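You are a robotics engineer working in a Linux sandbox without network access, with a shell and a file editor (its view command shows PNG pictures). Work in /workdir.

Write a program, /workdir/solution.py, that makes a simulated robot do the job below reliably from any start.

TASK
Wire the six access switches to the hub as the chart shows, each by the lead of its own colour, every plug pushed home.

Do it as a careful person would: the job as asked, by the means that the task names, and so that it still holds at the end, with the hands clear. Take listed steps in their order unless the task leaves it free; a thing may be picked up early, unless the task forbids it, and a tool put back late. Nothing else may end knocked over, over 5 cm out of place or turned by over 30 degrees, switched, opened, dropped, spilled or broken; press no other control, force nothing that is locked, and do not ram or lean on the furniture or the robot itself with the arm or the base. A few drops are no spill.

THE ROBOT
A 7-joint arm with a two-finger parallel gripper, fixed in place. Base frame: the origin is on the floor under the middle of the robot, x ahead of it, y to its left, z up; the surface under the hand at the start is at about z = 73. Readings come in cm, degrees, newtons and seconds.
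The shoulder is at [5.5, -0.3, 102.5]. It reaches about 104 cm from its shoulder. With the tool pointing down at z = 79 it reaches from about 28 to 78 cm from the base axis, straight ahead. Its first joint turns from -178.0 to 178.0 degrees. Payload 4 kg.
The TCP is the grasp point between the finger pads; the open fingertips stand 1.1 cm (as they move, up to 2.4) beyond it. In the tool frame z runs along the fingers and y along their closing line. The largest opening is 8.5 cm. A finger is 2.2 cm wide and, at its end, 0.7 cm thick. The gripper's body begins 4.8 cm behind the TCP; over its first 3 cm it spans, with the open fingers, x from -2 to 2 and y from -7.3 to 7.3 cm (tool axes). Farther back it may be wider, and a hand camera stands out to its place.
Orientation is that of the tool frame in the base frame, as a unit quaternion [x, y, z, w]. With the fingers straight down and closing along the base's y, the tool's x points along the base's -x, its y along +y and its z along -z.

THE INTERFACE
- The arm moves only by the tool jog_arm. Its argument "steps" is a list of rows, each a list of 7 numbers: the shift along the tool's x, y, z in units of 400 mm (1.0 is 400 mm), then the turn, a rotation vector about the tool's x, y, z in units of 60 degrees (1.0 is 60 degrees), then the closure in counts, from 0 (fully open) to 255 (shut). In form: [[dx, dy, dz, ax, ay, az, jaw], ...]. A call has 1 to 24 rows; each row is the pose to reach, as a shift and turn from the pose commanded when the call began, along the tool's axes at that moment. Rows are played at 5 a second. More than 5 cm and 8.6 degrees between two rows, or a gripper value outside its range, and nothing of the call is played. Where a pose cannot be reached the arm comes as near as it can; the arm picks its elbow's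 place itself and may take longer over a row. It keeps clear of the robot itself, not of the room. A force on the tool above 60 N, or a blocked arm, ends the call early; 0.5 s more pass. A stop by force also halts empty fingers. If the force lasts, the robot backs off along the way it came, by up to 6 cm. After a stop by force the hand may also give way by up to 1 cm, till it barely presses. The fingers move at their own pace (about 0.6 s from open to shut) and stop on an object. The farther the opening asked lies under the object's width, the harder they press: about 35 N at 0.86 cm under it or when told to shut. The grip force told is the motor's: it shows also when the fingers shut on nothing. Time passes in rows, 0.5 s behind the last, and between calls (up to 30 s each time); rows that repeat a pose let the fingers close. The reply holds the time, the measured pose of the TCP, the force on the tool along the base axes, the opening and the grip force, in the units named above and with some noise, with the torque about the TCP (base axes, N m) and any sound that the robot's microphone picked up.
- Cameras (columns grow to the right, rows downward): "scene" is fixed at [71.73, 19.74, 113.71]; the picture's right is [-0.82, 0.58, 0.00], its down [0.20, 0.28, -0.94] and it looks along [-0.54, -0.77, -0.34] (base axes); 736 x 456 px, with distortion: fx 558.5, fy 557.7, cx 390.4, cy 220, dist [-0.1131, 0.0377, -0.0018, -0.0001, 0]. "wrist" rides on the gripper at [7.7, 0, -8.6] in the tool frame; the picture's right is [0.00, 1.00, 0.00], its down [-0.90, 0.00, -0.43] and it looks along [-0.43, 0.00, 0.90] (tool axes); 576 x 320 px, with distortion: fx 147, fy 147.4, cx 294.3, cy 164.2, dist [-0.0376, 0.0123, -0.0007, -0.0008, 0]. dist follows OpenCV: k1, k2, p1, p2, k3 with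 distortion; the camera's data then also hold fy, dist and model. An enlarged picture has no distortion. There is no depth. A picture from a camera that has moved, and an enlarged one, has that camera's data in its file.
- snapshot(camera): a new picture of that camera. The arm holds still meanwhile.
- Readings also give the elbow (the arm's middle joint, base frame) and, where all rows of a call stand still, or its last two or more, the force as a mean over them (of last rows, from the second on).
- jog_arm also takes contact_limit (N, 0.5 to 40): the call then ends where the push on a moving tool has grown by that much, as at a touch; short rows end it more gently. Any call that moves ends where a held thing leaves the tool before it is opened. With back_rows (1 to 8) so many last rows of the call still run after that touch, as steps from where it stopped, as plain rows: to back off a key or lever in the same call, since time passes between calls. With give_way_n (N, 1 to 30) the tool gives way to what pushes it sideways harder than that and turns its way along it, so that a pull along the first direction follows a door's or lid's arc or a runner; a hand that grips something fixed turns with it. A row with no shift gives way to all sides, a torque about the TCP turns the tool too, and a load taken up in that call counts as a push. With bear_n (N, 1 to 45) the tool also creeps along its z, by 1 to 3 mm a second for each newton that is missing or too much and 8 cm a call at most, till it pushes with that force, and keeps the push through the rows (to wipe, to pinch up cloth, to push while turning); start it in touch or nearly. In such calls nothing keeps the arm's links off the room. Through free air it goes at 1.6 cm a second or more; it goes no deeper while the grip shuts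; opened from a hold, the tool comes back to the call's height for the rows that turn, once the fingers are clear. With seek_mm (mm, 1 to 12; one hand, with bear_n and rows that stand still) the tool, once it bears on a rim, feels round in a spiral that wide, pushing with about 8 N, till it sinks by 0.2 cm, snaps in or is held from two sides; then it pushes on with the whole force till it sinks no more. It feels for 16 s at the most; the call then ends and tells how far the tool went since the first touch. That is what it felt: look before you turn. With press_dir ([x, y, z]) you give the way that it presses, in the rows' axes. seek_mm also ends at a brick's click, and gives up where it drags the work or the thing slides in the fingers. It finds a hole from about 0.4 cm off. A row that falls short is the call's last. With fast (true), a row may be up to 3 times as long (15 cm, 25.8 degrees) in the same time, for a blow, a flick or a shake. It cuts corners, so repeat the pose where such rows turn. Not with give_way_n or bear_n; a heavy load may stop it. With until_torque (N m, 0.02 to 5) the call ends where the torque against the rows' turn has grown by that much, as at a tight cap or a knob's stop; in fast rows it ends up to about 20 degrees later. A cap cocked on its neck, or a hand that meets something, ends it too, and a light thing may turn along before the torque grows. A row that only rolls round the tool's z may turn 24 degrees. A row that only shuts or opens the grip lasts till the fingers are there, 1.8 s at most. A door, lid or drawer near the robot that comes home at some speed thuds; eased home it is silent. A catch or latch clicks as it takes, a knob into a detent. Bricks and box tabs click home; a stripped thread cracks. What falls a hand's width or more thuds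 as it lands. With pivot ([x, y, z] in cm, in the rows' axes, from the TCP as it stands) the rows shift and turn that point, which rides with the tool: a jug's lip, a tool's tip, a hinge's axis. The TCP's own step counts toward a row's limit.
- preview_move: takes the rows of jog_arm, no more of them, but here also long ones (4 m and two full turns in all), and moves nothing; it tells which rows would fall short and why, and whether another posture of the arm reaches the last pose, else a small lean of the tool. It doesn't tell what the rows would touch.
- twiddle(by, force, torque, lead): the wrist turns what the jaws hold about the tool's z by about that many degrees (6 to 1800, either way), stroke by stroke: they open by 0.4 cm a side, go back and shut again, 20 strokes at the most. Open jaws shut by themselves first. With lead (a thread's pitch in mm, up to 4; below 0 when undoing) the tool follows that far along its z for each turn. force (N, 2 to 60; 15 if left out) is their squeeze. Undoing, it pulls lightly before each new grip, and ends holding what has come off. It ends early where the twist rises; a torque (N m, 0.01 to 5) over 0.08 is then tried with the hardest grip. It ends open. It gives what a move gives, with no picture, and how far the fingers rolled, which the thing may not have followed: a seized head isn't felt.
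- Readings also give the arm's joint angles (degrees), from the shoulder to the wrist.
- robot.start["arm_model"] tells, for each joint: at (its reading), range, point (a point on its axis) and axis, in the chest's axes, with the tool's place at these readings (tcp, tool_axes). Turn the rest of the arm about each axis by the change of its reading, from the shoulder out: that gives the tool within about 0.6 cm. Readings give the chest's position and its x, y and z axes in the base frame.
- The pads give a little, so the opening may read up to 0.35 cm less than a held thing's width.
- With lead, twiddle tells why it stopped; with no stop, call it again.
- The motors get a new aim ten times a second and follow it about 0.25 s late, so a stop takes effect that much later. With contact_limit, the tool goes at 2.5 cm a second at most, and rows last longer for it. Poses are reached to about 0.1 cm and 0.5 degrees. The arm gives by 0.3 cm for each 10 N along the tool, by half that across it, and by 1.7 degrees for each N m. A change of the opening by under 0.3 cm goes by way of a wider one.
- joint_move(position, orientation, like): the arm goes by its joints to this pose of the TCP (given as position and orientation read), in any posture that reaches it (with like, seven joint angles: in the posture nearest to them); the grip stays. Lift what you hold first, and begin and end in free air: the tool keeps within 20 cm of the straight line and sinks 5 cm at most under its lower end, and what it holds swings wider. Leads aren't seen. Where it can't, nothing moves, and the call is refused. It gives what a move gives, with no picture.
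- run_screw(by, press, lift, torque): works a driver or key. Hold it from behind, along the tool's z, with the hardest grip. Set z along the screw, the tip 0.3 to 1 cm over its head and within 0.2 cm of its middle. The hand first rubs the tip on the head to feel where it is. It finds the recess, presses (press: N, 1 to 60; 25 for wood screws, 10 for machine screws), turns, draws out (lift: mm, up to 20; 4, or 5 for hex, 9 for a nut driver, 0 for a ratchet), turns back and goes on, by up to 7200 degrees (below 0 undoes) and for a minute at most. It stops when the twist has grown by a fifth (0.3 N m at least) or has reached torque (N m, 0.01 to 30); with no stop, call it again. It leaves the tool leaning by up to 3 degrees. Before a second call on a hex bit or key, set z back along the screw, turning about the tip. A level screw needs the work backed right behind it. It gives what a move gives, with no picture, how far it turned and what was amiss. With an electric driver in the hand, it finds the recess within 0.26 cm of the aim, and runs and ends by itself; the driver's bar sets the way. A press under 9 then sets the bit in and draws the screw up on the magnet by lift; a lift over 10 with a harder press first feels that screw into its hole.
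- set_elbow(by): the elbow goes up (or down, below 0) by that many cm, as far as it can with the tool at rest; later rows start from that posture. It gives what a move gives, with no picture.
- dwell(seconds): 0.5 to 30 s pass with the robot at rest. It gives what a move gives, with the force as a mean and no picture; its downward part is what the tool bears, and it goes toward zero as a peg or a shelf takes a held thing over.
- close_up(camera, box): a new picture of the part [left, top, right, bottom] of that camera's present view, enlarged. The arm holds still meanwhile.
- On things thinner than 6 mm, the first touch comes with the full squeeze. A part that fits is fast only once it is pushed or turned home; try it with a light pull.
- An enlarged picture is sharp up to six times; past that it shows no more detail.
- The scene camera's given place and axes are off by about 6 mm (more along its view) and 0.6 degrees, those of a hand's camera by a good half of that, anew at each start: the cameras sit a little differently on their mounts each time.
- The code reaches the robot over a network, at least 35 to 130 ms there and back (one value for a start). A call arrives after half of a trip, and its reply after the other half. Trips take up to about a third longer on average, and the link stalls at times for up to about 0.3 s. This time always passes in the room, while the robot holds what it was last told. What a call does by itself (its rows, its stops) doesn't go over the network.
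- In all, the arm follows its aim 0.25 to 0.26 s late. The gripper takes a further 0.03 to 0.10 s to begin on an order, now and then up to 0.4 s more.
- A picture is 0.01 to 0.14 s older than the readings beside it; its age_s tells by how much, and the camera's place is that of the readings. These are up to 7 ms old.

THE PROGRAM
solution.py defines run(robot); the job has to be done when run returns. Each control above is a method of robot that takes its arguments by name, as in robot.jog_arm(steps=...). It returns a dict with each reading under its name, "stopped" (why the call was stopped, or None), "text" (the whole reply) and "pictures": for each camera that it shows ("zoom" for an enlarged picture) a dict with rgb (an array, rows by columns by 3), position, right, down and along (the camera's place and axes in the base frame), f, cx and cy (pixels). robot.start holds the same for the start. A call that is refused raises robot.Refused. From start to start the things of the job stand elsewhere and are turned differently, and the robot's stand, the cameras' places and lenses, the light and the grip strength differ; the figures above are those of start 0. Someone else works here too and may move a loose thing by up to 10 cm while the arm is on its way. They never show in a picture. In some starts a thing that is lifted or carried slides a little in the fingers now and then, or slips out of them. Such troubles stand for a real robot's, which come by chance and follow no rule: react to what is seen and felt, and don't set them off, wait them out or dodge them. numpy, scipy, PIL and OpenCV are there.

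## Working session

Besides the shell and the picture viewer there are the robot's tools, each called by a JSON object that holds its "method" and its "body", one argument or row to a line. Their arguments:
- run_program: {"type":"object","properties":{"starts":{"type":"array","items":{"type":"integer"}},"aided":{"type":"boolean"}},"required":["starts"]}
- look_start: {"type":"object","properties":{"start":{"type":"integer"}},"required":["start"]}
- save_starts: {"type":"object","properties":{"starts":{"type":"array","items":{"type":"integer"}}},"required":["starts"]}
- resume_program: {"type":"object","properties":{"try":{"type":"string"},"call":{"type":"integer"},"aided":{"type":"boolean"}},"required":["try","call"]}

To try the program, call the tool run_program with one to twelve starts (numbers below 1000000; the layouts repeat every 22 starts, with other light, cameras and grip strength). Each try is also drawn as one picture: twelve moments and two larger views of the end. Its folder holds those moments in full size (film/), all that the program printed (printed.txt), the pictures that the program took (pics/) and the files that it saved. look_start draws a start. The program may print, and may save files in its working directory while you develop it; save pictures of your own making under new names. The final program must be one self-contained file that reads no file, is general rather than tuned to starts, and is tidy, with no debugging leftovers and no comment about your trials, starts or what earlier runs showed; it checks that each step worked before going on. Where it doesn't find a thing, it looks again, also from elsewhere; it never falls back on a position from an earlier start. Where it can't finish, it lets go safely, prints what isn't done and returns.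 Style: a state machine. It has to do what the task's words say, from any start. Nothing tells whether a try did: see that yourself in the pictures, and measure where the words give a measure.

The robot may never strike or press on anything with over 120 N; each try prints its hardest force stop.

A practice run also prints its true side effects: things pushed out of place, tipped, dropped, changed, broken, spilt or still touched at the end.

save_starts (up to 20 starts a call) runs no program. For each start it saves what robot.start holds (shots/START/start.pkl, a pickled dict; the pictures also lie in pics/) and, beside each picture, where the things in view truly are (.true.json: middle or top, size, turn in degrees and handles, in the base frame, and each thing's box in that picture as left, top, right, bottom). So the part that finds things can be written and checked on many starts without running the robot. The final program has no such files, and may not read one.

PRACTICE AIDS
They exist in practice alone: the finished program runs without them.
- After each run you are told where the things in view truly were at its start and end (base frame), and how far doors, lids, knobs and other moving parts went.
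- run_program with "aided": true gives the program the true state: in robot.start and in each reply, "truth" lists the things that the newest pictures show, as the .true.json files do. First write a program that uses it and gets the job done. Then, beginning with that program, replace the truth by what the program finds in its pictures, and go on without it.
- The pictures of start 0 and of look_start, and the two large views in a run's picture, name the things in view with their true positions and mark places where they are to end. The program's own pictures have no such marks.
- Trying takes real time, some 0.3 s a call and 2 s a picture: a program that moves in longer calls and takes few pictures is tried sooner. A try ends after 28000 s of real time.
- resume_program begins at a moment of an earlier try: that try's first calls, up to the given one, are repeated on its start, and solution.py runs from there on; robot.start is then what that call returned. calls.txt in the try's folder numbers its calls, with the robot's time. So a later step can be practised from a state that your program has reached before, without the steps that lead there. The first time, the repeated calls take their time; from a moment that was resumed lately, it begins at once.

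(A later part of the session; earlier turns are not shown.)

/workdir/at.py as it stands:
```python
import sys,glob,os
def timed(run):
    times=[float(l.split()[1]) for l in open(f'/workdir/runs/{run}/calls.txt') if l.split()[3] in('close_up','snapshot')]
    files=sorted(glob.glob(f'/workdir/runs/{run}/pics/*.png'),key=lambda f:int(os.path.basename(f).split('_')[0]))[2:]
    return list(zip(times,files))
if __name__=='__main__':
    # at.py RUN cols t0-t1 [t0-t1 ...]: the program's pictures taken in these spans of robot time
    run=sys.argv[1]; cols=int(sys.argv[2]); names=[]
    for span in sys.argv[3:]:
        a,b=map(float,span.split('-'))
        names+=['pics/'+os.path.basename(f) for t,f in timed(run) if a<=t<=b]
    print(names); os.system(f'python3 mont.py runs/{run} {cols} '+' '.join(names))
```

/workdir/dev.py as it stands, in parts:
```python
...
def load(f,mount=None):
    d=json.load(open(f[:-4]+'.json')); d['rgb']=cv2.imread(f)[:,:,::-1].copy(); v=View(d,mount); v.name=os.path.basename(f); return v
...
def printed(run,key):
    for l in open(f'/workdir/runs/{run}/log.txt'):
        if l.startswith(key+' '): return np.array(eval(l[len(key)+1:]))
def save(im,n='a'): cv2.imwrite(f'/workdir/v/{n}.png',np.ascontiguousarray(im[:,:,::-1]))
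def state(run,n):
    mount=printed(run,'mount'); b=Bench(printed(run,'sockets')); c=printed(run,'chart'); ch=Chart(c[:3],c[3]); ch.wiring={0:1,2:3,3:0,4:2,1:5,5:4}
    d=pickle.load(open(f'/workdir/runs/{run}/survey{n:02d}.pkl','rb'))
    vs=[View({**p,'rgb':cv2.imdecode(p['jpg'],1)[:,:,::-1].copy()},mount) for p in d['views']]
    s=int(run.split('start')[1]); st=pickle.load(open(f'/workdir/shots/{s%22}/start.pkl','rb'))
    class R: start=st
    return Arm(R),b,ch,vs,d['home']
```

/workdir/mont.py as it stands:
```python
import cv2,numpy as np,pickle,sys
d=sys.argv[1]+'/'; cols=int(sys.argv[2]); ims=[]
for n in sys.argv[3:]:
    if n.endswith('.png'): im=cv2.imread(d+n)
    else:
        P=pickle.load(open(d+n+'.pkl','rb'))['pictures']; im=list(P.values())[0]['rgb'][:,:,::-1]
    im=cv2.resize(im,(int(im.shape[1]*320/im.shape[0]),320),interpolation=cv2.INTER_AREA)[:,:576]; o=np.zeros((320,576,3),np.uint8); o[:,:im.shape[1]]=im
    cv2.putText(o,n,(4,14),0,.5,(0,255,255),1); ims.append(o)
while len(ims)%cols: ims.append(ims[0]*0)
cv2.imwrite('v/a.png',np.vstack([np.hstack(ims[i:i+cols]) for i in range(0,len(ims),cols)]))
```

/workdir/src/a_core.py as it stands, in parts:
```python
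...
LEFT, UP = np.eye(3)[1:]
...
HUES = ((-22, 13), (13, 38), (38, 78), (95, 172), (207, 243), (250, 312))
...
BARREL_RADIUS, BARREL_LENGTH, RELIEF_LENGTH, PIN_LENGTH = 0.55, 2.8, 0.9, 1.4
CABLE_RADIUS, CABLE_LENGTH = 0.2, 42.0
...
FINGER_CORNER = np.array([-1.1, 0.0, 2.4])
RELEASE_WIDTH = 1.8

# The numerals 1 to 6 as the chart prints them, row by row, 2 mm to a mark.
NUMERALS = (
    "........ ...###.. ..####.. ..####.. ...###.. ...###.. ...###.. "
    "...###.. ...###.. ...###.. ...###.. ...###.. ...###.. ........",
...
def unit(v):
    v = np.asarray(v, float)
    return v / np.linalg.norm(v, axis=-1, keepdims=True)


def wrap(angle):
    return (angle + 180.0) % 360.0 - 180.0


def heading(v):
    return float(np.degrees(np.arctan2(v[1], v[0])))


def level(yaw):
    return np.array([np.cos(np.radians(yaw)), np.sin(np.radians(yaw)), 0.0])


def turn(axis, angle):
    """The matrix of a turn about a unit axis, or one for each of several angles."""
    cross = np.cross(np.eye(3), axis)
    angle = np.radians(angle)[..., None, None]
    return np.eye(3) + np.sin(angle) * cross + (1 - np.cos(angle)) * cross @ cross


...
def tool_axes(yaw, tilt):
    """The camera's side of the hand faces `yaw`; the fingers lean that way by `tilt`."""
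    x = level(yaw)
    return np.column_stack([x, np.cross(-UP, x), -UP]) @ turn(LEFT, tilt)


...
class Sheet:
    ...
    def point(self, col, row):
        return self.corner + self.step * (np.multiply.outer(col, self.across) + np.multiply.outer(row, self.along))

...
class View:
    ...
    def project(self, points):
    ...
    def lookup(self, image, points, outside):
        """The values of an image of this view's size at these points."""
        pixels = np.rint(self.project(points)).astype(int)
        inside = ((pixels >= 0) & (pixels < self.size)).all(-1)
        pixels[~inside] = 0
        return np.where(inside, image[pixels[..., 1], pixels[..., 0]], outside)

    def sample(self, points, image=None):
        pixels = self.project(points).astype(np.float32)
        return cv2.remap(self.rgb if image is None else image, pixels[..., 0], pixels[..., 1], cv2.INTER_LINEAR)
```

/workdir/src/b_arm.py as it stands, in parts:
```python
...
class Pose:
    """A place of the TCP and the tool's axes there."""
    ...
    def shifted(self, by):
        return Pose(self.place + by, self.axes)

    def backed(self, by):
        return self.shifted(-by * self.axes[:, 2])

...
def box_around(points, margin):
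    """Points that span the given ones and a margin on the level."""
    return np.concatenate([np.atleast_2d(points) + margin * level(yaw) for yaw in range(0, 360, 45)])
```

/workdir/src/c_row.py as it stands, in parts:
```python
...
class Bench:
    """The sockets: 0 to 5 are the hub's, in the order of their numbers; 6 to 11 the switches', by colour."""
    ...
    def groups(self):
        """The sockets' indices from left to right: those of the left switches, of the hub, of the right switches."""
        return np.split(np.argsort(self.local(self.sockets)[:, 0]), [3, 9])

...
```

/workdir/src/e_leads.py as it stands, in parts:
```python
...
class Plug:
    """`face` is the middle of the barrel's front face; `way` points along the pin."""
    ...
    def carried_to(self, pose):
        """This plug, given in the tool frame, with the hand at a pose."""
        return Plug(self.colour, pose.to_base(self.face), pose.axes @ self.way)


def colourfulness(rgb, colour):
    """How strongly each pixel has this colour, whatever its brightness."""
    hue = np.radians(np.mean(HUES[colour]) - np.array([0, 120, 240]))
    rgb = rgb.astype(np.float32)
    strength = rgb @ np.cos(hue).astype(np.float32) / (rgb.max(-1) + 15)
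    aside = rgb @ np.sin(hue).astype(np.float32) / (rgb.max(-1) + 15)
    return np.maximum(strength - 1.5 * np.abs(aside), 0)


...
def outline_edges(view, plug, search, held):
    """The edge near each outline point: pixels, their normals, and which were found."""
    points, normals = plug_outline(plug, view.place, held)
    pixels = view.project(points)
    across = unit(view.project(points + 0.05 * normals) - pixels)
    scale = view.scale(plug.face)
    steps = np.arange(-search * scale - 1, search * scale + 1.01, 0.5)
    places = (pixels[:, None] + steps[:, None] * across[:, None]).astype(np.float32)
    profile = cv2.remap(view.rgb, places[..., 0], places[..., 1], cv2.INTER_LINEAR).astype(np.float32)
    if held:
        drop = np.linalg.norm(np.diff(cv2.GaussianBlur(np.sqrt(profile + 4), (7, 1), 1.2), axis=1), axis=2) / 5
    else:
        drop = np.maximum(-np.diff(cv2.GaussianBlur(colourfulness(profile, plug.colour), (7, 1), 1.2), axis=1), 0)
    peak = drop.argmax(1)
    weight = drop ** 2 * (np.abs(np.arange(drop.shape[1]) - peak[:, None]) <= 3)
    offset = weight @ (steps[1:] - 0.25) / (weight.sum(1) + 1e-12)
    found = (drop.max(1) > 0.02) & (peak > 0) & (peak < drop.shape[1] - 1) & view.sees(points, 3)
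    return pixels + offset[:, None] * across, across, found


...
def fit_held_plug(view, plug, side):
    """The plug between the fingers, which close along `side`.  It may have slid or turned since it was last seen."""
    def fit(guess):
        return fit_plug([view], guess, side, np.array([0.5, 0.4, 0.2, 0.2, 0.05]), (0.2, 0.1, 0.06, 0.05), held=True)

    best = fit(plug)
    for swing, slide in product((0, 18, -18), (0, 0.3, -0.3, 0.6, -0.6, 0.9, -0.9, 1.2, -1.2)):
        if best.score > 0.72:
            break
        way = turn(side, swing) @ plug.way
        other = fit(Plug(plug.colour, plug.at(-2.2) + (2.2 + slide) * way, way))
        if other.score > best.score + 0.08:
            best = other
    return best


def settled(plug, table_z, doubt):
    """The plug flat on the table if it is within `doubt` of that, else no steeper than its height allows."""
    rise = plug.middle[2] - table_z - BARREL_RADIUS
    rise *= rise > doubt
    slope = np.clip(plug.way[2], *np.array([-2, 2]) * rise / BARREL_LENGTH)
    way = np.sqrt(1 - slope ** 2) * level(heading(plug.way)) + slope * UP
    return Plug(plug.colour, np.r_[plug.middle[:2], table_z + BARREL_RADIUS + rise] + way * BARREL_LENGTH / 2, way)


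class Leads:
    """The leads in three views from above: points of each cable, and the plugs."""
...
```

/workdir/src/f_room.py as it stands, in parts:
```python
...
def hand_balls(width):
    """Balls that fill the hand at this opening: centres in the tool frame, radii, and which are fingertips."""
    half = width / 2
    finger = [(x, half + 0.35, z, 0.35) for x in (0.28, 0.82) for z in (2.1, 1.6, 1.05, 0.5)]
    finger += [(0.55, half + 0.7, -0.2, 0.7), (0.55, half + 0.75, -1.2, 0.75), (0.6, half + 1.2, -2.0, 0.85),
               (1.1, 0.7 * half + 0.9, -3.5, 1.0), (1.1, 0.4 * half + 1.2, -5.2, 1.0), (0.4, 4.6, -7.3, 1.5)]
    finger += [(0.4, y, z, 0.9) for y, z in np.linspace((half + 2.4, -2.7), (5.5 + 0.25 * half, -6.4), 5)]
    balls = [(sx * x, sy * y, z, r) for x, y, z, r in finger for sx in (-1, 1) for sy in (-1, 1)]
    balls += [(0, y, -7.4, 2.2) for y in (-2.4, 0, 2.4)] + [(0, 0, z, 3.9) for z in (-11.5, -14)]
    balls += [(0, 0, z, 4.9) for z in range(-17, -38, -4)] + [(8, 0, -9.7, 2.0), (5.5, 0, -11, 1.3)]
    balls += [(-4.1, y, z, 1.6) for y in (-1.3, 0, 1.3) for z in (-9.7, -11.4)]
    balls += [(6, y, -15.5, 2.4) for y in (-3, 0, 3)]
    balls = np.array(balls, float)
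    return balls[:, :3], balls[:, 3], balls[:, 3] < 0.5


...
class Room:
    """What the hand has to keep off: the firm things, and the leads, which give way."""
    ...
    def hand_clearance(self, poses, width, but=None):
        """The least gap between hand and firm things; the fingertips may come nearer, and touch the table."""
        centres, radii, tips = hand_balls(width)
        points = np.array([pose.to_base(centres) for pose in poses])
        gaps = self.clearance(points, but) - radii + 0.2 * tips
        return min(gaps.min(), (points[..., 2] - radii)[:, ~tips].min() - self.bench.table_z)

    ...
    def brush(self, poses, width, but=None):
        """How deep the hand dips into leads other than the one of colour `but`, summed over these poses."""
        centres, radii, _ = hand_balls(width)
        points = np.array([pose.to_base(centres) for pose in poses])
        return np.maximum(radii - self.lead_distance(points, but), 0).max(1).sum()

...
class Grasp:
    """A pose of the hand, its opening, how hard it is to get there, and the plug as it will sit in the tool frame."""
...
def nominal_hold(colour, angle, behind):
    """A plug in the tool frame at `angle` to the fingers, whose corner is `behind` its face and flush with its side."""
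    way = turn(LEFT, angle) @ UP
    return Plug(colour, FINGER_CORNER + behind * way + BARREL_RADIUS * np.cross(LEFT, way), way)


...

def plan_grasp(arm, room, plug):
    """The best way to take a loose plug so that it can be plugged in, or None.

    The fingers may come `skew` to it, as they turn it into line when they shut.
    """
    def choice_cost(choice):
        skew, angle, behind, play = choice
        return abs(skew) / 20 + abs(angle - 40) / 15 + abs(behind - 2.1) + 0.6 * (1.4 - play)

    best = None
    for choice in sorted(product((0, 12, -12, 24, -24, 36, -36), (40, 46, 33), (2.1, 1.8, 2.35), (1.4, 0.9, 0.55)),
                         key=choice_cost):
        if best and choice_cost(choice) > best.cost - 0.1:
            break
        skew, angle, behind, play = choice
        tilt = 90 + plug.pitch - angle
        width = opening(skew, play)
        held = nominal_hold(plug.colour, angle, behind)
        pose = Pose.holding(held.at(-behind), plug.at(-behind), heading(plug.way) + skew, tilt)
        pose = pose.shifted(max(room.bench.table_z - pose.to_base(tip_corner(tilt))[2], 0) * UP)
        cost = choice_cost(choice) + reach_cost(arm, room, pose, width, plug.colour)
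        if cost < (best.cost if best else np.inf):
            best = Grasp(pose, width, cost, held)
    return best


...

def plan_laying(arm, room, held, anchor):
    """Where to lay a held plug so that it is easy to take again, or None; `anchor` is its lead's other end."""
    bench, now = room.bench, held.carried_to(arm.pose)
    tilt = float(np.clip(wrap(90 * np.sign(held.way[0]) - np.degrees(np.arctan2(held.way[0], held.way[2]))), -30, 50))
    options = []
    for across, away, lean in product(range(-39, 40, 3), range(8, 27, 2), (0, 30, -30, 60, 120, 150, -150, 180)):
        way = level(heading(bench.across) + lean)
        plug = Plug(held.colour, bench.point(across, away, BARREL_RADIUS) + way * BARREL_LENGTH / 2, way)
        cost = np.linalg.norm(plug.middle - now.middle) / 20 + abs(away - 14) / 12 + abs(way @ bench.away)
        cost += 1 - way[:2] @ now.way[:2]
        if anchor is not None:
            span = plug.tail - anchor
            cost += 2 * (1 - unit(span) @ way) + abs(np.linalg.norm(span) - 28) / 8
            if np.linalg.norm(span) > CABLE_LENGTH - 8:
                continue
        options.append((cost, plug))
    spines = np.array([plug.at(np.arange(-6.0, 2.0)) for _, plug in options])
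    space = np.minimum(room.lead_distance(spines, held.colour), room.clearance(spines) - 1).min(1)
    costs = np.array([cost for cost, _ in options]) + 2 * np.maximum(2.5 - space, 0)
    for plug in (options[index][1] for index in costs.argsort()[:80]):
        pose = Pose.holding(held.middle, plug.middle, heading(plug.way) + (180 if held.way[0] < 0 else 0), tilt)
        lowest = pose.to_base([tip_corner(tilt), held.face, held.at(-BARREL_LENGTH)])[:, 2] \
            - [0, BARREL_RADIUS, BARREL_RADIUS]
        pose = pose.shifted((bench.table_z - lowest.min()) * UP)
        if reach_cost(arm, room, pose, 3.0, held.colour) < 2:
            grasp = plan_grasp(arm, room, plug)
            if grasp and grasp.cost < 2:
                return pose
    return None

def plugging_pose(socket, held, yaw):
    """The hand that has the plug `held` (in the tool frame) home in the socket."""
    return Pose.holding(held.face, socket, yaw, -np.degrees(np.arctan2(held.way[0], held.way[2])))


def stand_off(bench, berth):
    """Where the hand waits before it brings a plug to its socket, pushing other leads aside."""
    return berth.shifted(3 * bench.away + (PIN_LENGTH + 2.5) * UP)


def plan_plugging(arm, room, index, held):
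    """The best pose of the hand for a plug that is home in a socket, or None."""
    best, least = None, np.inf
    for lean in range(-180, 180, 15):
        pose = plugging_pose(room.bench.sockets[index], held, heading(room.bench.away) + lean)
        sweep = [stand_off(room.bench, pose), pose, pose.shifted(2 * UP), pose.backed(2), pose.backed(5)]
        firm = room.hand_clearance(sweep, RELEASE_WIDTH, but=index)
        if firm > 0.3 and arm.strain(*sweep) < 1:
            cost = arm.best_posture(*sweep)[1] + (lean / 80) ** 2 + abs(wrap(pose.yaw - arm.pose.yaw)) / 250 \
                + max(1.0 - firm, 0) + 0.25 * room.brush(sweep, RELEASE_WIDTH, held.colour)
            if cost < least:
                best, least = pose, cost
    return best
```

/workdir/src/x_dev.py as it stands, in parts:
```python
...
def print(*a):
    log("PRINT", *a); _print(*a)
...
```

View /workdir/v/a.png

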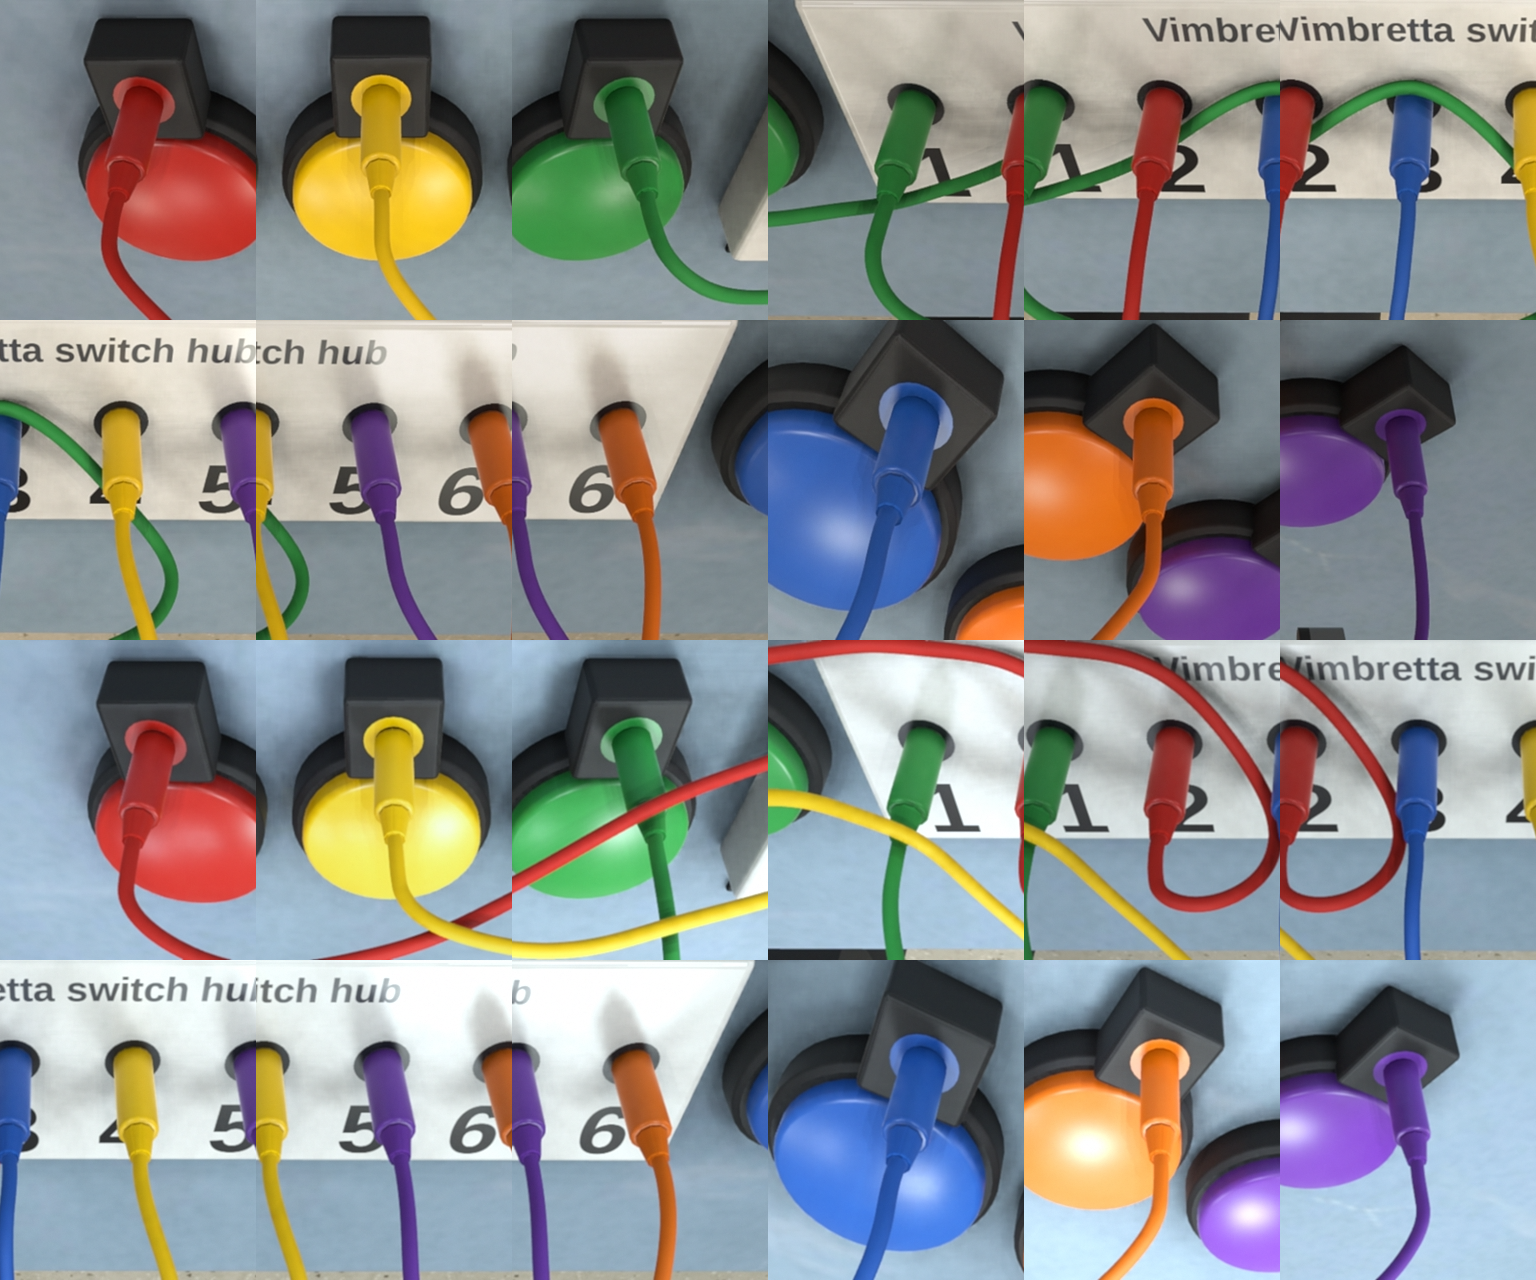

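```bash
cd /workdir && cat > t15.py <<'E'
from dev import *
from at import timed
def strip(view, socket):
    hs=np.arange(4.2,-0.8,-0.0125); toward=heading(view.place-socket)
    arc=socket+np.array([0.54*level(toward+a) for a in np.linspace(-60,60,56)])
    im=view.sample(arc+hs[:,None,None]*UP).copy()
    for h in (0,2.8): im[np.abs(hs-h).argmin(),:8]=255
    return np.pad(im,((0,0),(0,4),(0,0)))
rows=[]
for r in ('015_start0','015_start6'):
    mount=printed(r,'mount'); b=Bench(printed(r,'sockets')); ims=[]
    for idx,(t,f) in zip(np.concatenate(b.groups()),timed(r)[-12:]):
        v=load(f,mount); ims.append(strip(v,b.sockets[idx]))
    rows.append(np.hstack(ims))
save(np.hstack(rows))
E
python3 t15.py
```

```text
(no output)
```

View /workdir/v/a.png

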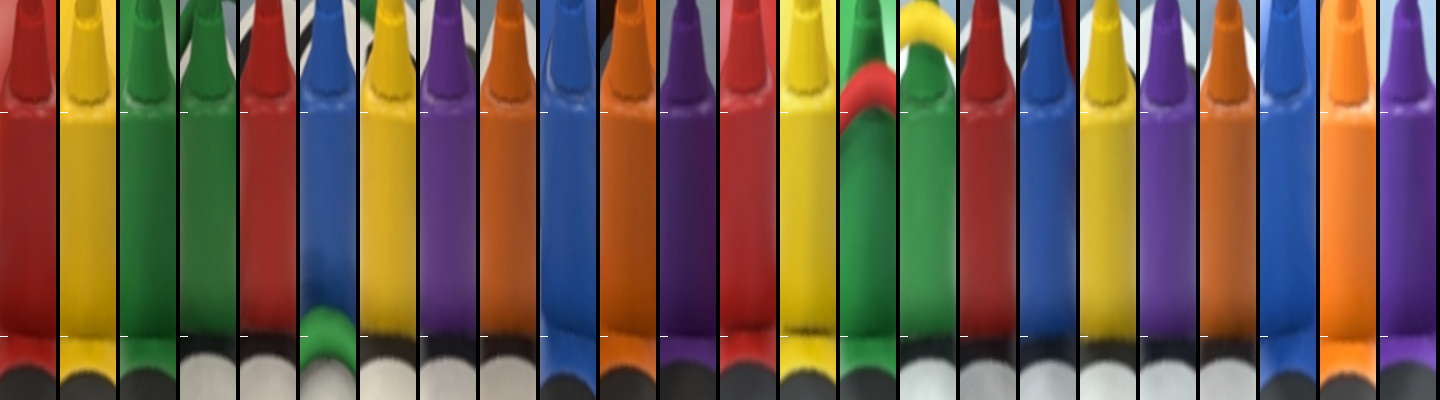

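```bash
cd /workdir && mkdir -p old/v3 && cp src/*.py old/v3/ && python3 - <<'E'
import re
def sub(f,a,b,n=1):
    s=open(f).read(); assert s.count(a)>=1,(f,a); 
    if n==1: assert s.count(a)==1,(f,a,s.count(a))
    open(f,'w').write(s.replace(a,b))
f='src/e_leads.py'
sub(f,'''def colourfulness(rgb, colour):
    """How strongly each pixel has this colour, whatever its brightness."""
    hue = np.radians(np.mean(HUES[colour]) - np.array([0, 120, 240]))
    rgb = rgb.astype(np.float32)
    strength = rgb @ np.cos(hue).astype(np.float32) / (rgb.max(-1) + 15)
    aside = rgb @ np.sin(hue).astype(np.float32) / (rgb.max(-1) + 15)
    return np.maximum(strength - 1.5 * np.abs(aside), 0)
''','''def chroma(rgb):
    """Pixels as complex numbers: the angle is the hue, the size the saturation."""
    return rgb @ np.exp(2j * np.pi * np.arange(3) / 3) / (rgb.max(-1) + 15.0)


def colourfulness(rgb, view, colour):
    """How strongly each pixel has the hue that this colour has in a view, whatever its brightness."""
    turned = chroma(rgb) * np.exp(-1j * np.angle(chroma(view.rgb[view.labels == colour]).sum()))
    return np.maximum(turned.real - 1.5 * np.abs(turned.imag), 0)
''')
sub(f,'''        drop = np.maximum(-np.diff(cv2.GaussianBlur(colourfulness(profile, plug.colour), (7, 1), 1.2), axis=1), 0)
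''','''        drop = -np.diff(cv2.GaussianBlur(colourfulness(profile, view, plug.colour), (7, 1), 1.2), axis=1).clip(max=0)
''')
sub(f,'''np.array([0.5, 0.4, 0.2, 0.2, 0.05])''','''np.array([0.5, 0.4, 0.2, 0.2, 0.08])''')
sub(f,'''    for swing, slide in product((0, 18, -18), (0, 0.3, -0.3, 0.6, -0.6, 0.9, -0.9, 1.2, -1.2)):
        if best.score > 0.72:
            break
        way = turn(side, swing) @ plug.way
''','''    changes = product((0, 0.3, -0.3, 0.6, -0.6, 0.9, -0.9, 1.2, -1.2), (0, 18, -18), (0, 0.2, -0.2))
    for slide, swing, skew in sorted(changes, key=lambda change: np.abs(change) @ [1, 0.04, 2]):
        if best.score > 0.72:
            break
        way = unit(turn(side, swing) @ plug.way + skew * side)
''')
sub(f,'''def settled(plug''','''def plug_stands(views, socket, colour):
    """Whether most of these views show a plug of this colour upright in a socket."""
    spine = socket + np.outer(np.arange(0.9, 3.3, 0.2), UP)
    return np.median([np.mean(view.lookup(view.labels, spine, -1) == colour) for view in views]) > 0.3


def standing_gap(view, socket, colour):
    """How far a plug stands out of its socket, by the rims of its barrel; None if the view doesn't show them."""
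    gaps = np.arange(-0.14, PIN_LENGTH, 0.02)
    toward = heading(view.place - socket)
    rims = socket + np.array([0.54 * level(toward + arc) for arc in range(-50, 51, 10)]) + gaps[:, None, None] * UP
    shades = cv2.GaussianBlur(np.sqrt(view.rgb.astype(np.float32) + 4), (0, 0), 0.8)

    def edge(height):
        step = view.sample(rims + (height + 0.05) * UP, shades) - view.sample(rims + (height - 0.05) * UP, shades)
        return np.median(np.linalg.norm(step, axis=2), axis=1)

    def shown(*heights):
        return np.mean([view.lookup(view.labels, rims + height * UP, -1) == colour for height in heights], (0, 2))

    foot, shoulder = edge(0), np.max([edge(BARREL_LENGTH + play) for play in (-0.1, -0.05, 0)], 0)
    match = np.sqrt(foot) * np.minimum(shoulder, 0.5)
    best = match.argmax()
    if match[best] < 0.12 or min(shown(0.3, 0.5)[best], shown(1.2, 1.8)[best], shown(2.5, 3.0)[best]) < 0.7:
        return None
    return gaps[best]


def settled(plug''')
E
cat > t15.py <<'E'
from dev import *
from at import timed
for r in ('015_start0','015_start6'):
    mount=printed(r,'mount'); b=Bench(printed(r,'sockets')); W={0:1,2:3,3:0,4:2,1:5,5:4}; C={**{v:k for k,v in W.items()},**{6+k:k for k in range(6)}}
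    vs=[(idx,load(f,mount)) for idx,(t,f) in zip(np.concatenate(b.groups()),timed(r)[-12:])]
    for d in (0,0.15,0.3,0.8):
        print(r,d,[None if (g:=standing_gap(v,b.sockets[i]-d*UP,C[i])) is None else round(float(g),2) for i,v in vs])
for r in ('015_start0','015_start6','015_start7'):
    for n in range(2,22):
        if not os.path.exists(f'runs/{r}/survey{n:02d}.pkl'): break
        arm,b,ch,vs,home=state(r,n)
        sh=lambda i:np.median([np.mean(v.lookup(v.labels,b.sockets[i]+np.outer(np.arange(0.9,3.3,0.2),UP),-1)==C[i]) for v in vs])
        print(n,'home min %.2f'%min(sh(i) for i in home),'open max %.2f'%max([0]+[sh(i) for i in range(12) if i not in home]),end=' | ')
    print()
E
python3 t15.py
```

```text
015_start0 0 [-0.02, -0.04, -0.04, 0.06, 0.06, 0.34, 0.04, 0.06, 0.04, 0.04, 0.0, -0.02]
015_start0 0.15 [0.12, 0.1, 0.1, 0.2, 0.2, 0.48, 0.2, 0.2, 0.18, 0.14, 0.14, 0.14]
015_start0 0.3 [0.28, 0.26, 0.26, 0.36, 0.36, 0.64, 0.34, 0.36, 0.34, 0.34, 0.3, 0.28]
015_start0 0.8 [0.78, 0.76, 0.76, 0.86, 0.86, 1.14, 0.84, 0.86, 0.84, 0.84, 0.8, 0.78]
015_start6 0 [0.06, 0.0, None, -0.02, -0.02, -0.02, -0.02, -0.02, -0.02, -0.02, -0.08, 0.0]
015_start6 0.15 [0.2, 0.14, None, 0.14, 0.14, 0.12, 0.12, 0.14, 0.12, 0.14, 0.06, 0.14]
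015_start6 0.3 [0.36, 0.3, None, 0.28, 0.28, 0.28, 0.28, 0.28, 0.28, 0.28, 0.22, 0.3]
015_start6 0.8 [0.86, 0.8, None, 0.78, 0.78, 0.78, 0.78, 0.78, 0.78, 0.78, 0.72, 0.8]
2 home min 1.00 open max 0.25 | 3 home min 1.00 open max 0.17 | 4 home min 1.00 open max 0.25 | 5 home min 1.00 open max 0.17 | 6 home min 1.00 open max 0.25 | 7 home min 1.00 open max 0.33 | 8 home min 1.00 open max 0.17 | 9 home min 1.00 open max 0.17 | 10 home min 1.00 open max 0.17 | 11 home min 1.00 open max 0.25 | 12 home min 1.00 open max 0.25 | 13 home min 1.00 open max 0.25 | 14 home min 1.00 open max 0.25 | 15 home min 1.00 open max 0.25 | 16 home min 1.00 open max 0.17 | 17 home min 1.00 open max 0.17 | 18 home min 1.00 open max 0.00 | 19 home min 1.00 open max 0.00 | 
2 home min 1.00 open max 0.08 | 3 home min 1.00 open max 0.08 | 4 home min 1.00 open max 0.08 | 5 home min 1.00 open max 0.17 | 6 home min 1.00 open max 0.08 | 7 home min 1.00 open max 0.67 | 8 home min 1.00 open max 0.08 | 9 home min 1.00 open max 0.00 | 10 home min 1.00 open max 0.17 | 11 home min 1.00 open max 0.17 | 12 home min 1.00 open max 0.00 | 13 home min 0.25 open max 0.08 | 14 home min 0.25 open max 0.00 | 15 home min 0.25 open max 0.00 | 16 home min 0.33 open max 0.00 | 17 home min 0.25 open max 0.00 | 
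2 home min 1.00 open max 0.17 | 3 home min 1.00 open max 0.17 | 4 home min 1.00 open max 0.17 | 5 home min 1.00 open max 0.17 | 6 home min 1.00 open max 0.17 | 7 home min 1.00 open max 0.17 | 8 home min 1.00 open max 0.17 | 9 home min 1.00 open max 0.17 | 10 home min 0.58 open max 0.17 | 11 home min 0.58 open max 0.33 | 12 home min 0.58 open max 0.17 | 13 home min 0.58 open max 0.17 | 14 home min 0.67 open max 0.08 | 15 home min 0.67 open max 0.17 | 16 home min 0.08 open max 0.17 | 17 home min 0.00 open max 0.17 | 18 home min 0.08 open max 0.17 | 19 home min 0.08 open max 0.00 | 20 home min 0.08 open max 0.00 | 21 home min 0.08 open max 0.00 | 
```

```bash
cd /workdir && cat > t16.py <<'E'
from dev import *
W={0:1,2:3,3:0,4:2,1:5,5:4}; C={**{v:k for k,v in W.items()},**{6+k:k for k in range(6)}}
rows=[]
for r,n,ishome in (('015_start6',13,1),('015_start6',7,0),('015_start7',10,1)):
    arm,b,ch,vs,home=state(r,n)
    sh=lambda i:[np.mean(v.lookup(v.labels,b.sockets[i]+np.outer(np.arange(0.9,3.3,0.2),UP),-1)==C[i]) for v in vs]
    i=min(home,key=lambda i:np.median(sh(i))) if ishome else max((i for i in range(12) if i not in home),key=lambda i:np.median(sh(i)))
    print(r,n,i,sh(i)); ims=[]
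    for v in vs:
        p=v.project(b.sockets[i]+2*UP).astype(int); im=v.rgb.copy(); 
        ims.append(cv2.resize(im[max(p[1]-50,0):p[1]+50,max(p[0]-50,0):p[0]+50],(250,250)))
        lab=((v.labels==C[i])*255).astype(np.uint8)[max(p[1]-50,0):p[1]+50,max(p[0]-50,0):p[0]+50]; ims.append(cv2.resize(np.dstack([lab]*3),(250,250)))
    rows.append(np.hstack(ims))
save(np.vstack(rows))
E
python3 t16.py
```

```text
015_start6 13 9 [np.float64(0.25), np.float64(0.25), np.float64(1.0)]
015_start6 7 5 [np.float64(0.8333333333333334), np.float64(0.0), np.float64(0.6666666666666666)]
015_start7 10 1 [np.float64(0.16666666666666666), np.float64(0.5833333333333334), np.float64(1.0)]
```

View /workdir/v/a.png

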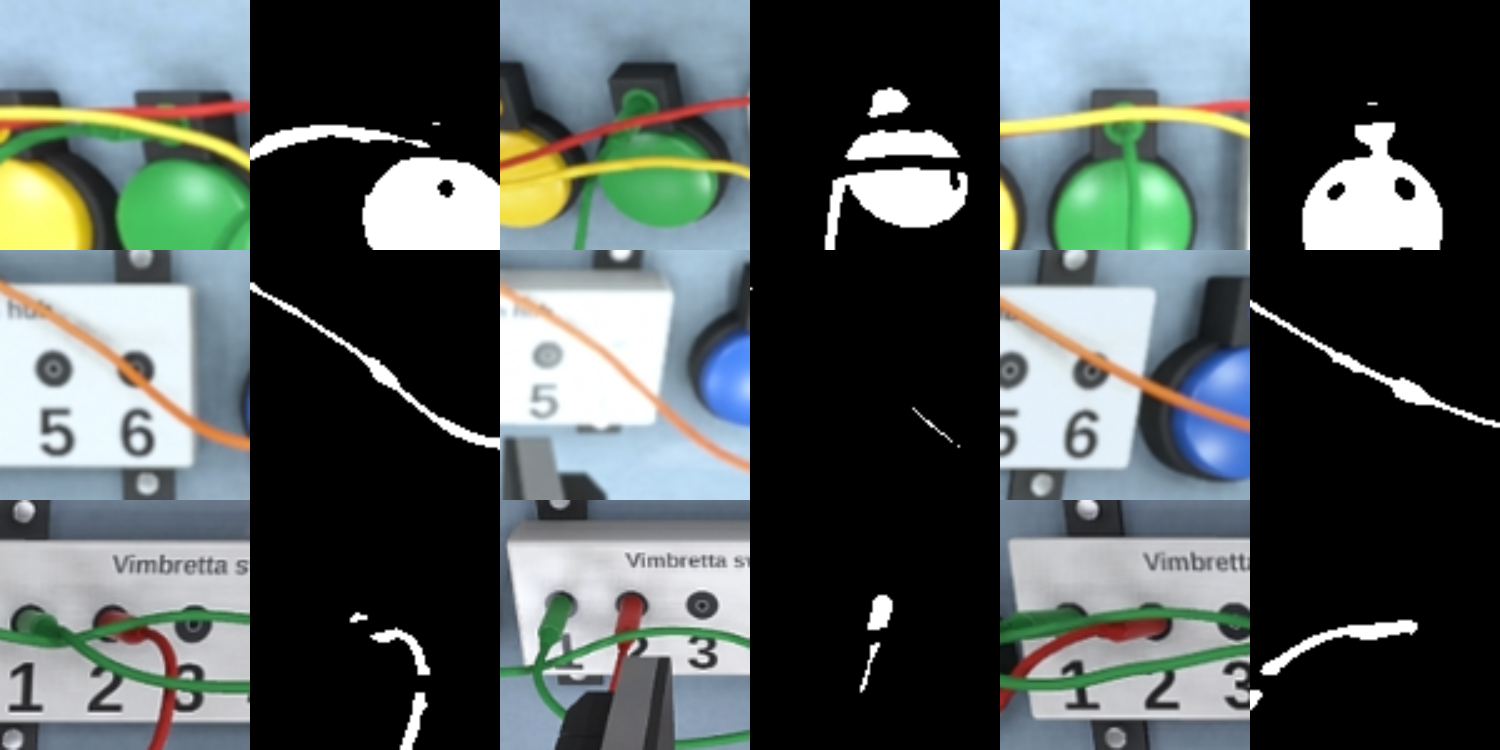

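```bash
cd /workdir && cat > ed.py <<'E'
def sub(f,a,b,n=1):
    f='/workdir/src/'+f; s=open(f).read(); assert s.count(a)>=1,(f,a)
    if n==1: assert s.count(a)==1,(f,a,s.count(a))
    open(f,'w').write(s.replace(a,b))
def between(f,a,b,new):
    """replace from the start of a up to (not including) b"""
    f='/workdir/src/'+f; s=open(f).read(); assert s.count(a)==1,(f,a,s.count(a)); i=s.index(a); j=s.index(b,i+1) if b else len(s)
    open(f,'w').write(s[:i]+new+s[j:])
E
python3 - <<'E'
from ed import *
f='e_leads.py'
between(f,'def plug_stands','def standing_gap','''def socket_is_bare(views, socket):
    """Whether most of these views show nothing coloured where a plug would stand in this socket."""
    spine = box_around(socket + np.outer(np.arange(1.2, 3.3, 0.2), UP), 0.25).reshape(8, -1, 3)
    return np.median([np.mean((view.lookup(view.labels, spine, 0) < 0).all(0)) for view in views]) > 0.4


''')
between(f,'    def shown(*heights):','def settled','''    foot, shoulder = edge(0), np.max([edge(BARREL_LENGTH + play) for play in (-0.1, -0.05, 0)], 0)
    match = np.sqrt(foot) * np.minimum(shoulder, 0.5)
    best = match.argmax()
    labels = view.lookup(view.labels, rims[best] + np.array([-0.2, 0.4, 1.5, 2.5, 3.0])[:, None, None] * UP, -1)
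    shown = np.r_[np.isin(labels[0], (-1, colour)).mean(), (labels[1:] == colour).mean(1)]
    return gaps[best] if match[best] > 0.12 and shown.min() > 0.7 else None


''')

f='f_room.py'
sub(f,'''    balls += [(6, y, -15.5, 2.4) for y in (-3, 0, 3)]
''','''    balls += [(6, y, -15.5, 2.4) for y in (-3, 0, 3)] + [(x, 0, z, 0.5) for x in (-0.5, 0.5) for z in (1.2, 0, -1.2, -2.4)]
''')
sub(f,'''"""Balls that fill the hand at this opening: centres in the tool frame, radii, and which are fingertips."""''','''"""Balls that fill the hand and its mouth: centres in the tool frame, radii, and which are fingertips."""''')
between(f,'def plan_grasp','        skew, angle, behind, play = choice\n        tilt','''def plan_grasp(arm, room, plug, holds):
    """The best way to take a loose plug so that it can be plugged in, or None.

    `holds` gives a cost for each angle between plug and fingers.  These may come `skew` to the plug, as they turn it
    into line when they shut.
    """
    def choice_cost(choice):
        skew, angle, behind, play = choice
        return abs(skew) / 20 + holds[angle] + abs(behind - 2.1) + 0.6 * (1.4 - play)

    best = None
    for choice in sorted(product((0, 12, -12, 24, -24, 36, -36), holds, (2.1, 1.8, 2.35), (1.4, 0.9, 0.55)),
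                         key=choice_cost):
        if best and choice_cost(choice) > best.cost - 0.1:
            break
''')
between(f,'def plan_laying','    spines =','''def plan_laying(arm, room, held, anchor):
    """Where to lay a held plug so that it is easy to take again, or None; `anchor` is its lead's other end.

    An anchored cable pushes its plug along unless it lies nearly stretched.
    """
    bench, now = room.bench, held.carried_to(arm.pose)
    tilt = float(np.clip(wrap(90 * np.sign(held.way[0]) - np.degrees(np.arctan2(held.way[0], held.way[2]))), -30, 50))
    options = []
    for across, away, lean in product(range(-39, 40, 3), range(8, 27, 2), range(0, 181, 20)):
        way = level(heading(bench.across) + lean)
        plug = Plug(held.colour, bench.point(across, away, BARREL_RADIUS) + way * BARREL_LENGTH / 2, way)
        cost = np.linalg.norm(plug.middle - now.middle) / 20 + abs(away - 14) / 12 + 1 - way[:2] @ now.way[:2]
        if anchor is None:
            cost += abs(way @ bench.away)
        else:
            span = np.linalg.norm(plug.tail - anchor)
            cost += abs(wrap(heading(plug.tail - anchor) - heading(way))) / 20 + abs(span - 32) / 3
            if span > CABLE_LENGTH - 6:
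                continue
        options.append((cost, plug))
''')
sub(f,'np.arange(-6.0, 2.0)','np.arange(-5.0, 3.0)')
sub(f,'plan_grasp(arm, room, plug)\n            if grasp','plan_grasp(arm, room, plug, HOLDS)\n            if grasp')
between(f,'def plugging_pose',None,'''def plugging_pose(socket, held, yaw):
    """The hand that has the plug `held` (in the tool frame) upright and home in the socket."""
    axes = tool_axes(yaw, -np.degrees(np.arctan2(held.way[0], held.way[2])))
    axes = turn(level(yaw), -np.degrees(np.arcsin(held.way[1]))) @ axes
    return Pose(socket - axes @ held.face, axes)


def stand_off(bench, berth):
    """Where the hand waits before it brings a plug to its socket, pushing other leads aside."""
    return berth.shifted(2.5 * bench.away + (PIN_LENGTH + 2.5) * UP)


def plan_plugging(arm, room, index, held):
    """The best pose of the hand for a plug that is home in a socket, or None.

    The hand leans away from the robot if it can, which tips the cable towards the robot, off the loose leads.
    """
    best = None
    for lean in sorted(range(-180, 180, 10), key=abs):
        cost = (lean / 80) ** 2
        if best and cost > best.cost:
            break
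        pose = plugging_pose(room.bench.sockets[index], held, heading(room.bench.away) + lean)
        sweep = [stand_off(room.bench, pose), pose, pose.shifted(2 * UP), pose.backed(2), pose.backed(5)]
        firm, strain = room.hand_clearance(sweep, RELEASE_WIDTH, but=index), arm.strain(*sweep)
        if firm > 0.3 and strain < 1:
            cost += 2 * strain ** 2 + max(1.0 - firm, 0) + 0.25 * room.brush(sweep, RELEASE_WIDTH, held.colour)
            if best is None or cost < best.cost:
                best = Grasp(pose, RELEASE_WIDTH, cost, held)
    return best


def plan_holds(arm, room, index, colour):
    """The angles of hold with which a plug can go into this socket, each with what it costs over the best."""
    berths = {angle: plan_plugging(arm, room, index, nominal_hold(colour, angle, 2.1)) for angle in HOLDS}
    costs = {angle: HOLDS[angle] + berth.cost for angle, berth in berths.items() if berth}
    return {angle: cost - min(costs.values()) for angle, cost in costs.items()}
''')
sub('a_core.py','RELEASE_WIDTH = 1.8\n','''RELEASE_WIDTH = 1.8

# The angles at which a plug may lie between the fingers, each with its cost in the plans.
HOLDS = {40: 0.0, 46: 0.4, 33: 0.3, 27: 0.7}
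''')
E
python3 t15.py 2>&1 | head -8; cat > t13.py <<'E'
from dev import *
W={0:1,2:3,3:0,4:2,1:5,5:4}; C={**{v:k for k,v in W.items()},**{6+k:k for k in range(6)}}
for r in ('015_start0','015_start6','015_start7'):
    out=[]
    for n in range(2,42):
        if not os.path.exists(f'runs/{r}/survey{n:02d}.pkl'): break
        arm,b,ch,vs,home=state(r,n)
        out.append((n,[i for i in home if socket_is_bare(vs,b.sockets[i])],[i for i in range(12) if i not in home and not socket_is_bare(vs,b.sockets[i])]))
    print(r,[o for o in out if o[1] or o[2]])
for a in sys.argv[1:]:
    run,n,idx=a.split(':'); n=int(n); idx=int(idx)
    arm,b,ch,vs,home=state(run,n); L=Leads(vs,b,ch); room=Room(b,ch,set(home),L.points)
    for shift in (0,3.5):
      arm.shoulder=arm.shoulder-shift*b.away
      t=time.time(); print(a,plan_holds(arm,room,idx,C[idx]),time.time()-t)
      for ang in HOLDS:
        g=plan_plugging(arm,room,idx,nominal_hold(C[idx],ang,2.1)); print(ang,g and (round(g.cost,2),round(wrap(g.pose.yaw-heading(b.away)))))
h=Plug(0,np.array([0.7,0,3.7]),unit([0.6,0.2,0.75])); print(h.carried_to(plugging_pose(np.zeros(3),h,30)))
E
python3 t13.py 015_start7:19:3 015_start7:13:2 015_start7:16:11
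```

```text
015_start0 0 [-0.02, -0.04, -0.04, 0.06, 0.06, None, 0.04, 0.06, 0.04, 0.04, 0.0, -0.02]
015_start0 0.15 [0.12, 0.1, 0.1, 0.2, 0.2, None, 0.2, 0.2, 0.18, 0.14, 0.14, 0.14]
015_start0 0.3 [0.28, 0.26, 0.26, 0.36, 0.36, None, 0.34, 0.36, 0.34, 0.34, 0.3, 0.28]
015_start0 0.8 [0.78, 0.76, 0.76, 0.86, 0.86, None, 0.84, 0.86, 0.84, 0.84, 0.8, 0.78]
015_start6 0 [0.06, 0.0, None, -0.02, -0.02, -0.02, -0.02, -0.02, -0.02, -0.02, -0.08, 0.0]
015_start6 0.15 [0.2, 0.14, None, 0.14, 0.14, 0.12, 0.12, 0.14, 0.12, 0.14, 0.06, 0.14]
015_start6 0.3 [0.36, 0.3, None, 0.28, 0.28, 0.28, 0.28, 0.28, 0.28, 0.28, 0.22, 0.3]
015_start6 0.8 [0.86, 0.8, None, 0.78, 0.78, 0.78, 0.78, 0.78, 0.78, 0.78, 0.72, 0.8]
015_start0 [(2, [], [7, 8]), (3, [], [7, 8]), (4, [], [7, 8]), (5, [], [7, 8]), (6, [], [7, 8]), (7, [], [5, 8]), (8, [], [8]), (9, [], [8]), (10, [], [8]), (11, [], [8]), (12, [], [8]), (13, [], [8]), (14, [], [8]), (15, [], [8]), (16, [], [8]), (17, [], [8])]
015_start6 [(2, [], [8]), (3, [], [8]), (4, [], [8]), (5, [], [8]), (6, [], [8]), (7, [], [5, 8]), (8, [], [8]), (9, [], [8]), (10, [], [8]), (11, [], [8])]
015_start7 [(2, [], [8]), (11, [], [5]), (13, [], [3]), (14, [], [2, 3, 4]), (15, [], [2, 3, 4]), (16, [10], []), (17, [10], []), (18, [10], []), (19, [10], []), (20, [10], []), (21, [10], []), (22, [10], []), (23, [10], []), (24, [10], []), (25, [10], []), (26, [10], []), (27, [10], []), (28, [10], []), (29, [10], []), (30, [10], []), (31, [10], []), (32, [10], []), (33, [10], []), (34, [10], []), (35, [10], []), (36, [10], []), (37, [10], []), (38, [10], []), (39, [10], []), (40, [10], []), (41, [10], [])]
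015_start7:19:3 {40: np.float64(0.6231027745543694), 46: np.float64(4.304988903447658), 33: np.float64(0.11495656106739327), 27: np.float64(0.0)} 0.1999497413635254
40 (np.float64(1.81), 20)
46 (np.float64(5.1), -160)
33 (np.float64(1.01), 20)
27 (np.float64(0.49), 0)
015_start7:19:3 {40: np.float64(3.1763821880692102), 46: np.float64(3.5798486081525596), 33: np.float64(0.5521920022348703), 27: np.float64(0.0)} 0.25235629081726074
40 (np.float64(5.09), -160)
46 (np.float64(5.1), -160)
33 (np.float64(2.17), 20)
27 (np.float64(1.22), 20)
015_start7:13:2 {40: np.float64(0.5576143844534598), 46: np.float64(1.7575859904043436), 33: np.float64(0.1776617521276871), 27: np.float64(0.0)} 0.19687581062316895
40 (np.float64(1.7), -80)
46 (np.float64(2.5), -80)
33 (np.float64(1.02), 0)
27 (np.float64(0.44), 0)
015_start7:13:2 {40: np.float64(0.4019756658616207), 46: np.float64(1.7719711543281287), 33: np.float64(0.0), 27: np.float64(0.08624209430383245)} 0.22156834602355957
40 (np.float64(2.2), -80)
46 (np.float64(3.17), -90)
33 (np.float64(1.5), -80)
27 (np.float64(1.19), 20)
015_start7:16:11 {40: np.float64(0.0), 46: np.float64(0.630935278605276), 33: np.float64(0.15253118375351593), 27: np.float64(0.5685968286685934)} 0.15199518203735352
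40 (np.float64(1.17), 70)
46 (np.float64(1.4), 70)
33 (np.float64(1.02), 70)
27 (np.float64(1.04), 80)
015_start7:16:11 {40: np.float64(0.0), 46: np.float64(0.7948862559360841), 33: np.float64(0.1262910024247914), 27: np.float64(0.5504577114676412)} 0.157867431640625
40 (np.float64(1.48), 80)
46 (np.float64(1.88), 70)
33 (np.float64(1.31), 80)
27 (np.float64(1.33), 90)
Plug(colour=0, face=array([0., 0., 0.]), way=array([ 0.2  , -0.346, -0.917]), score=0.0)
```

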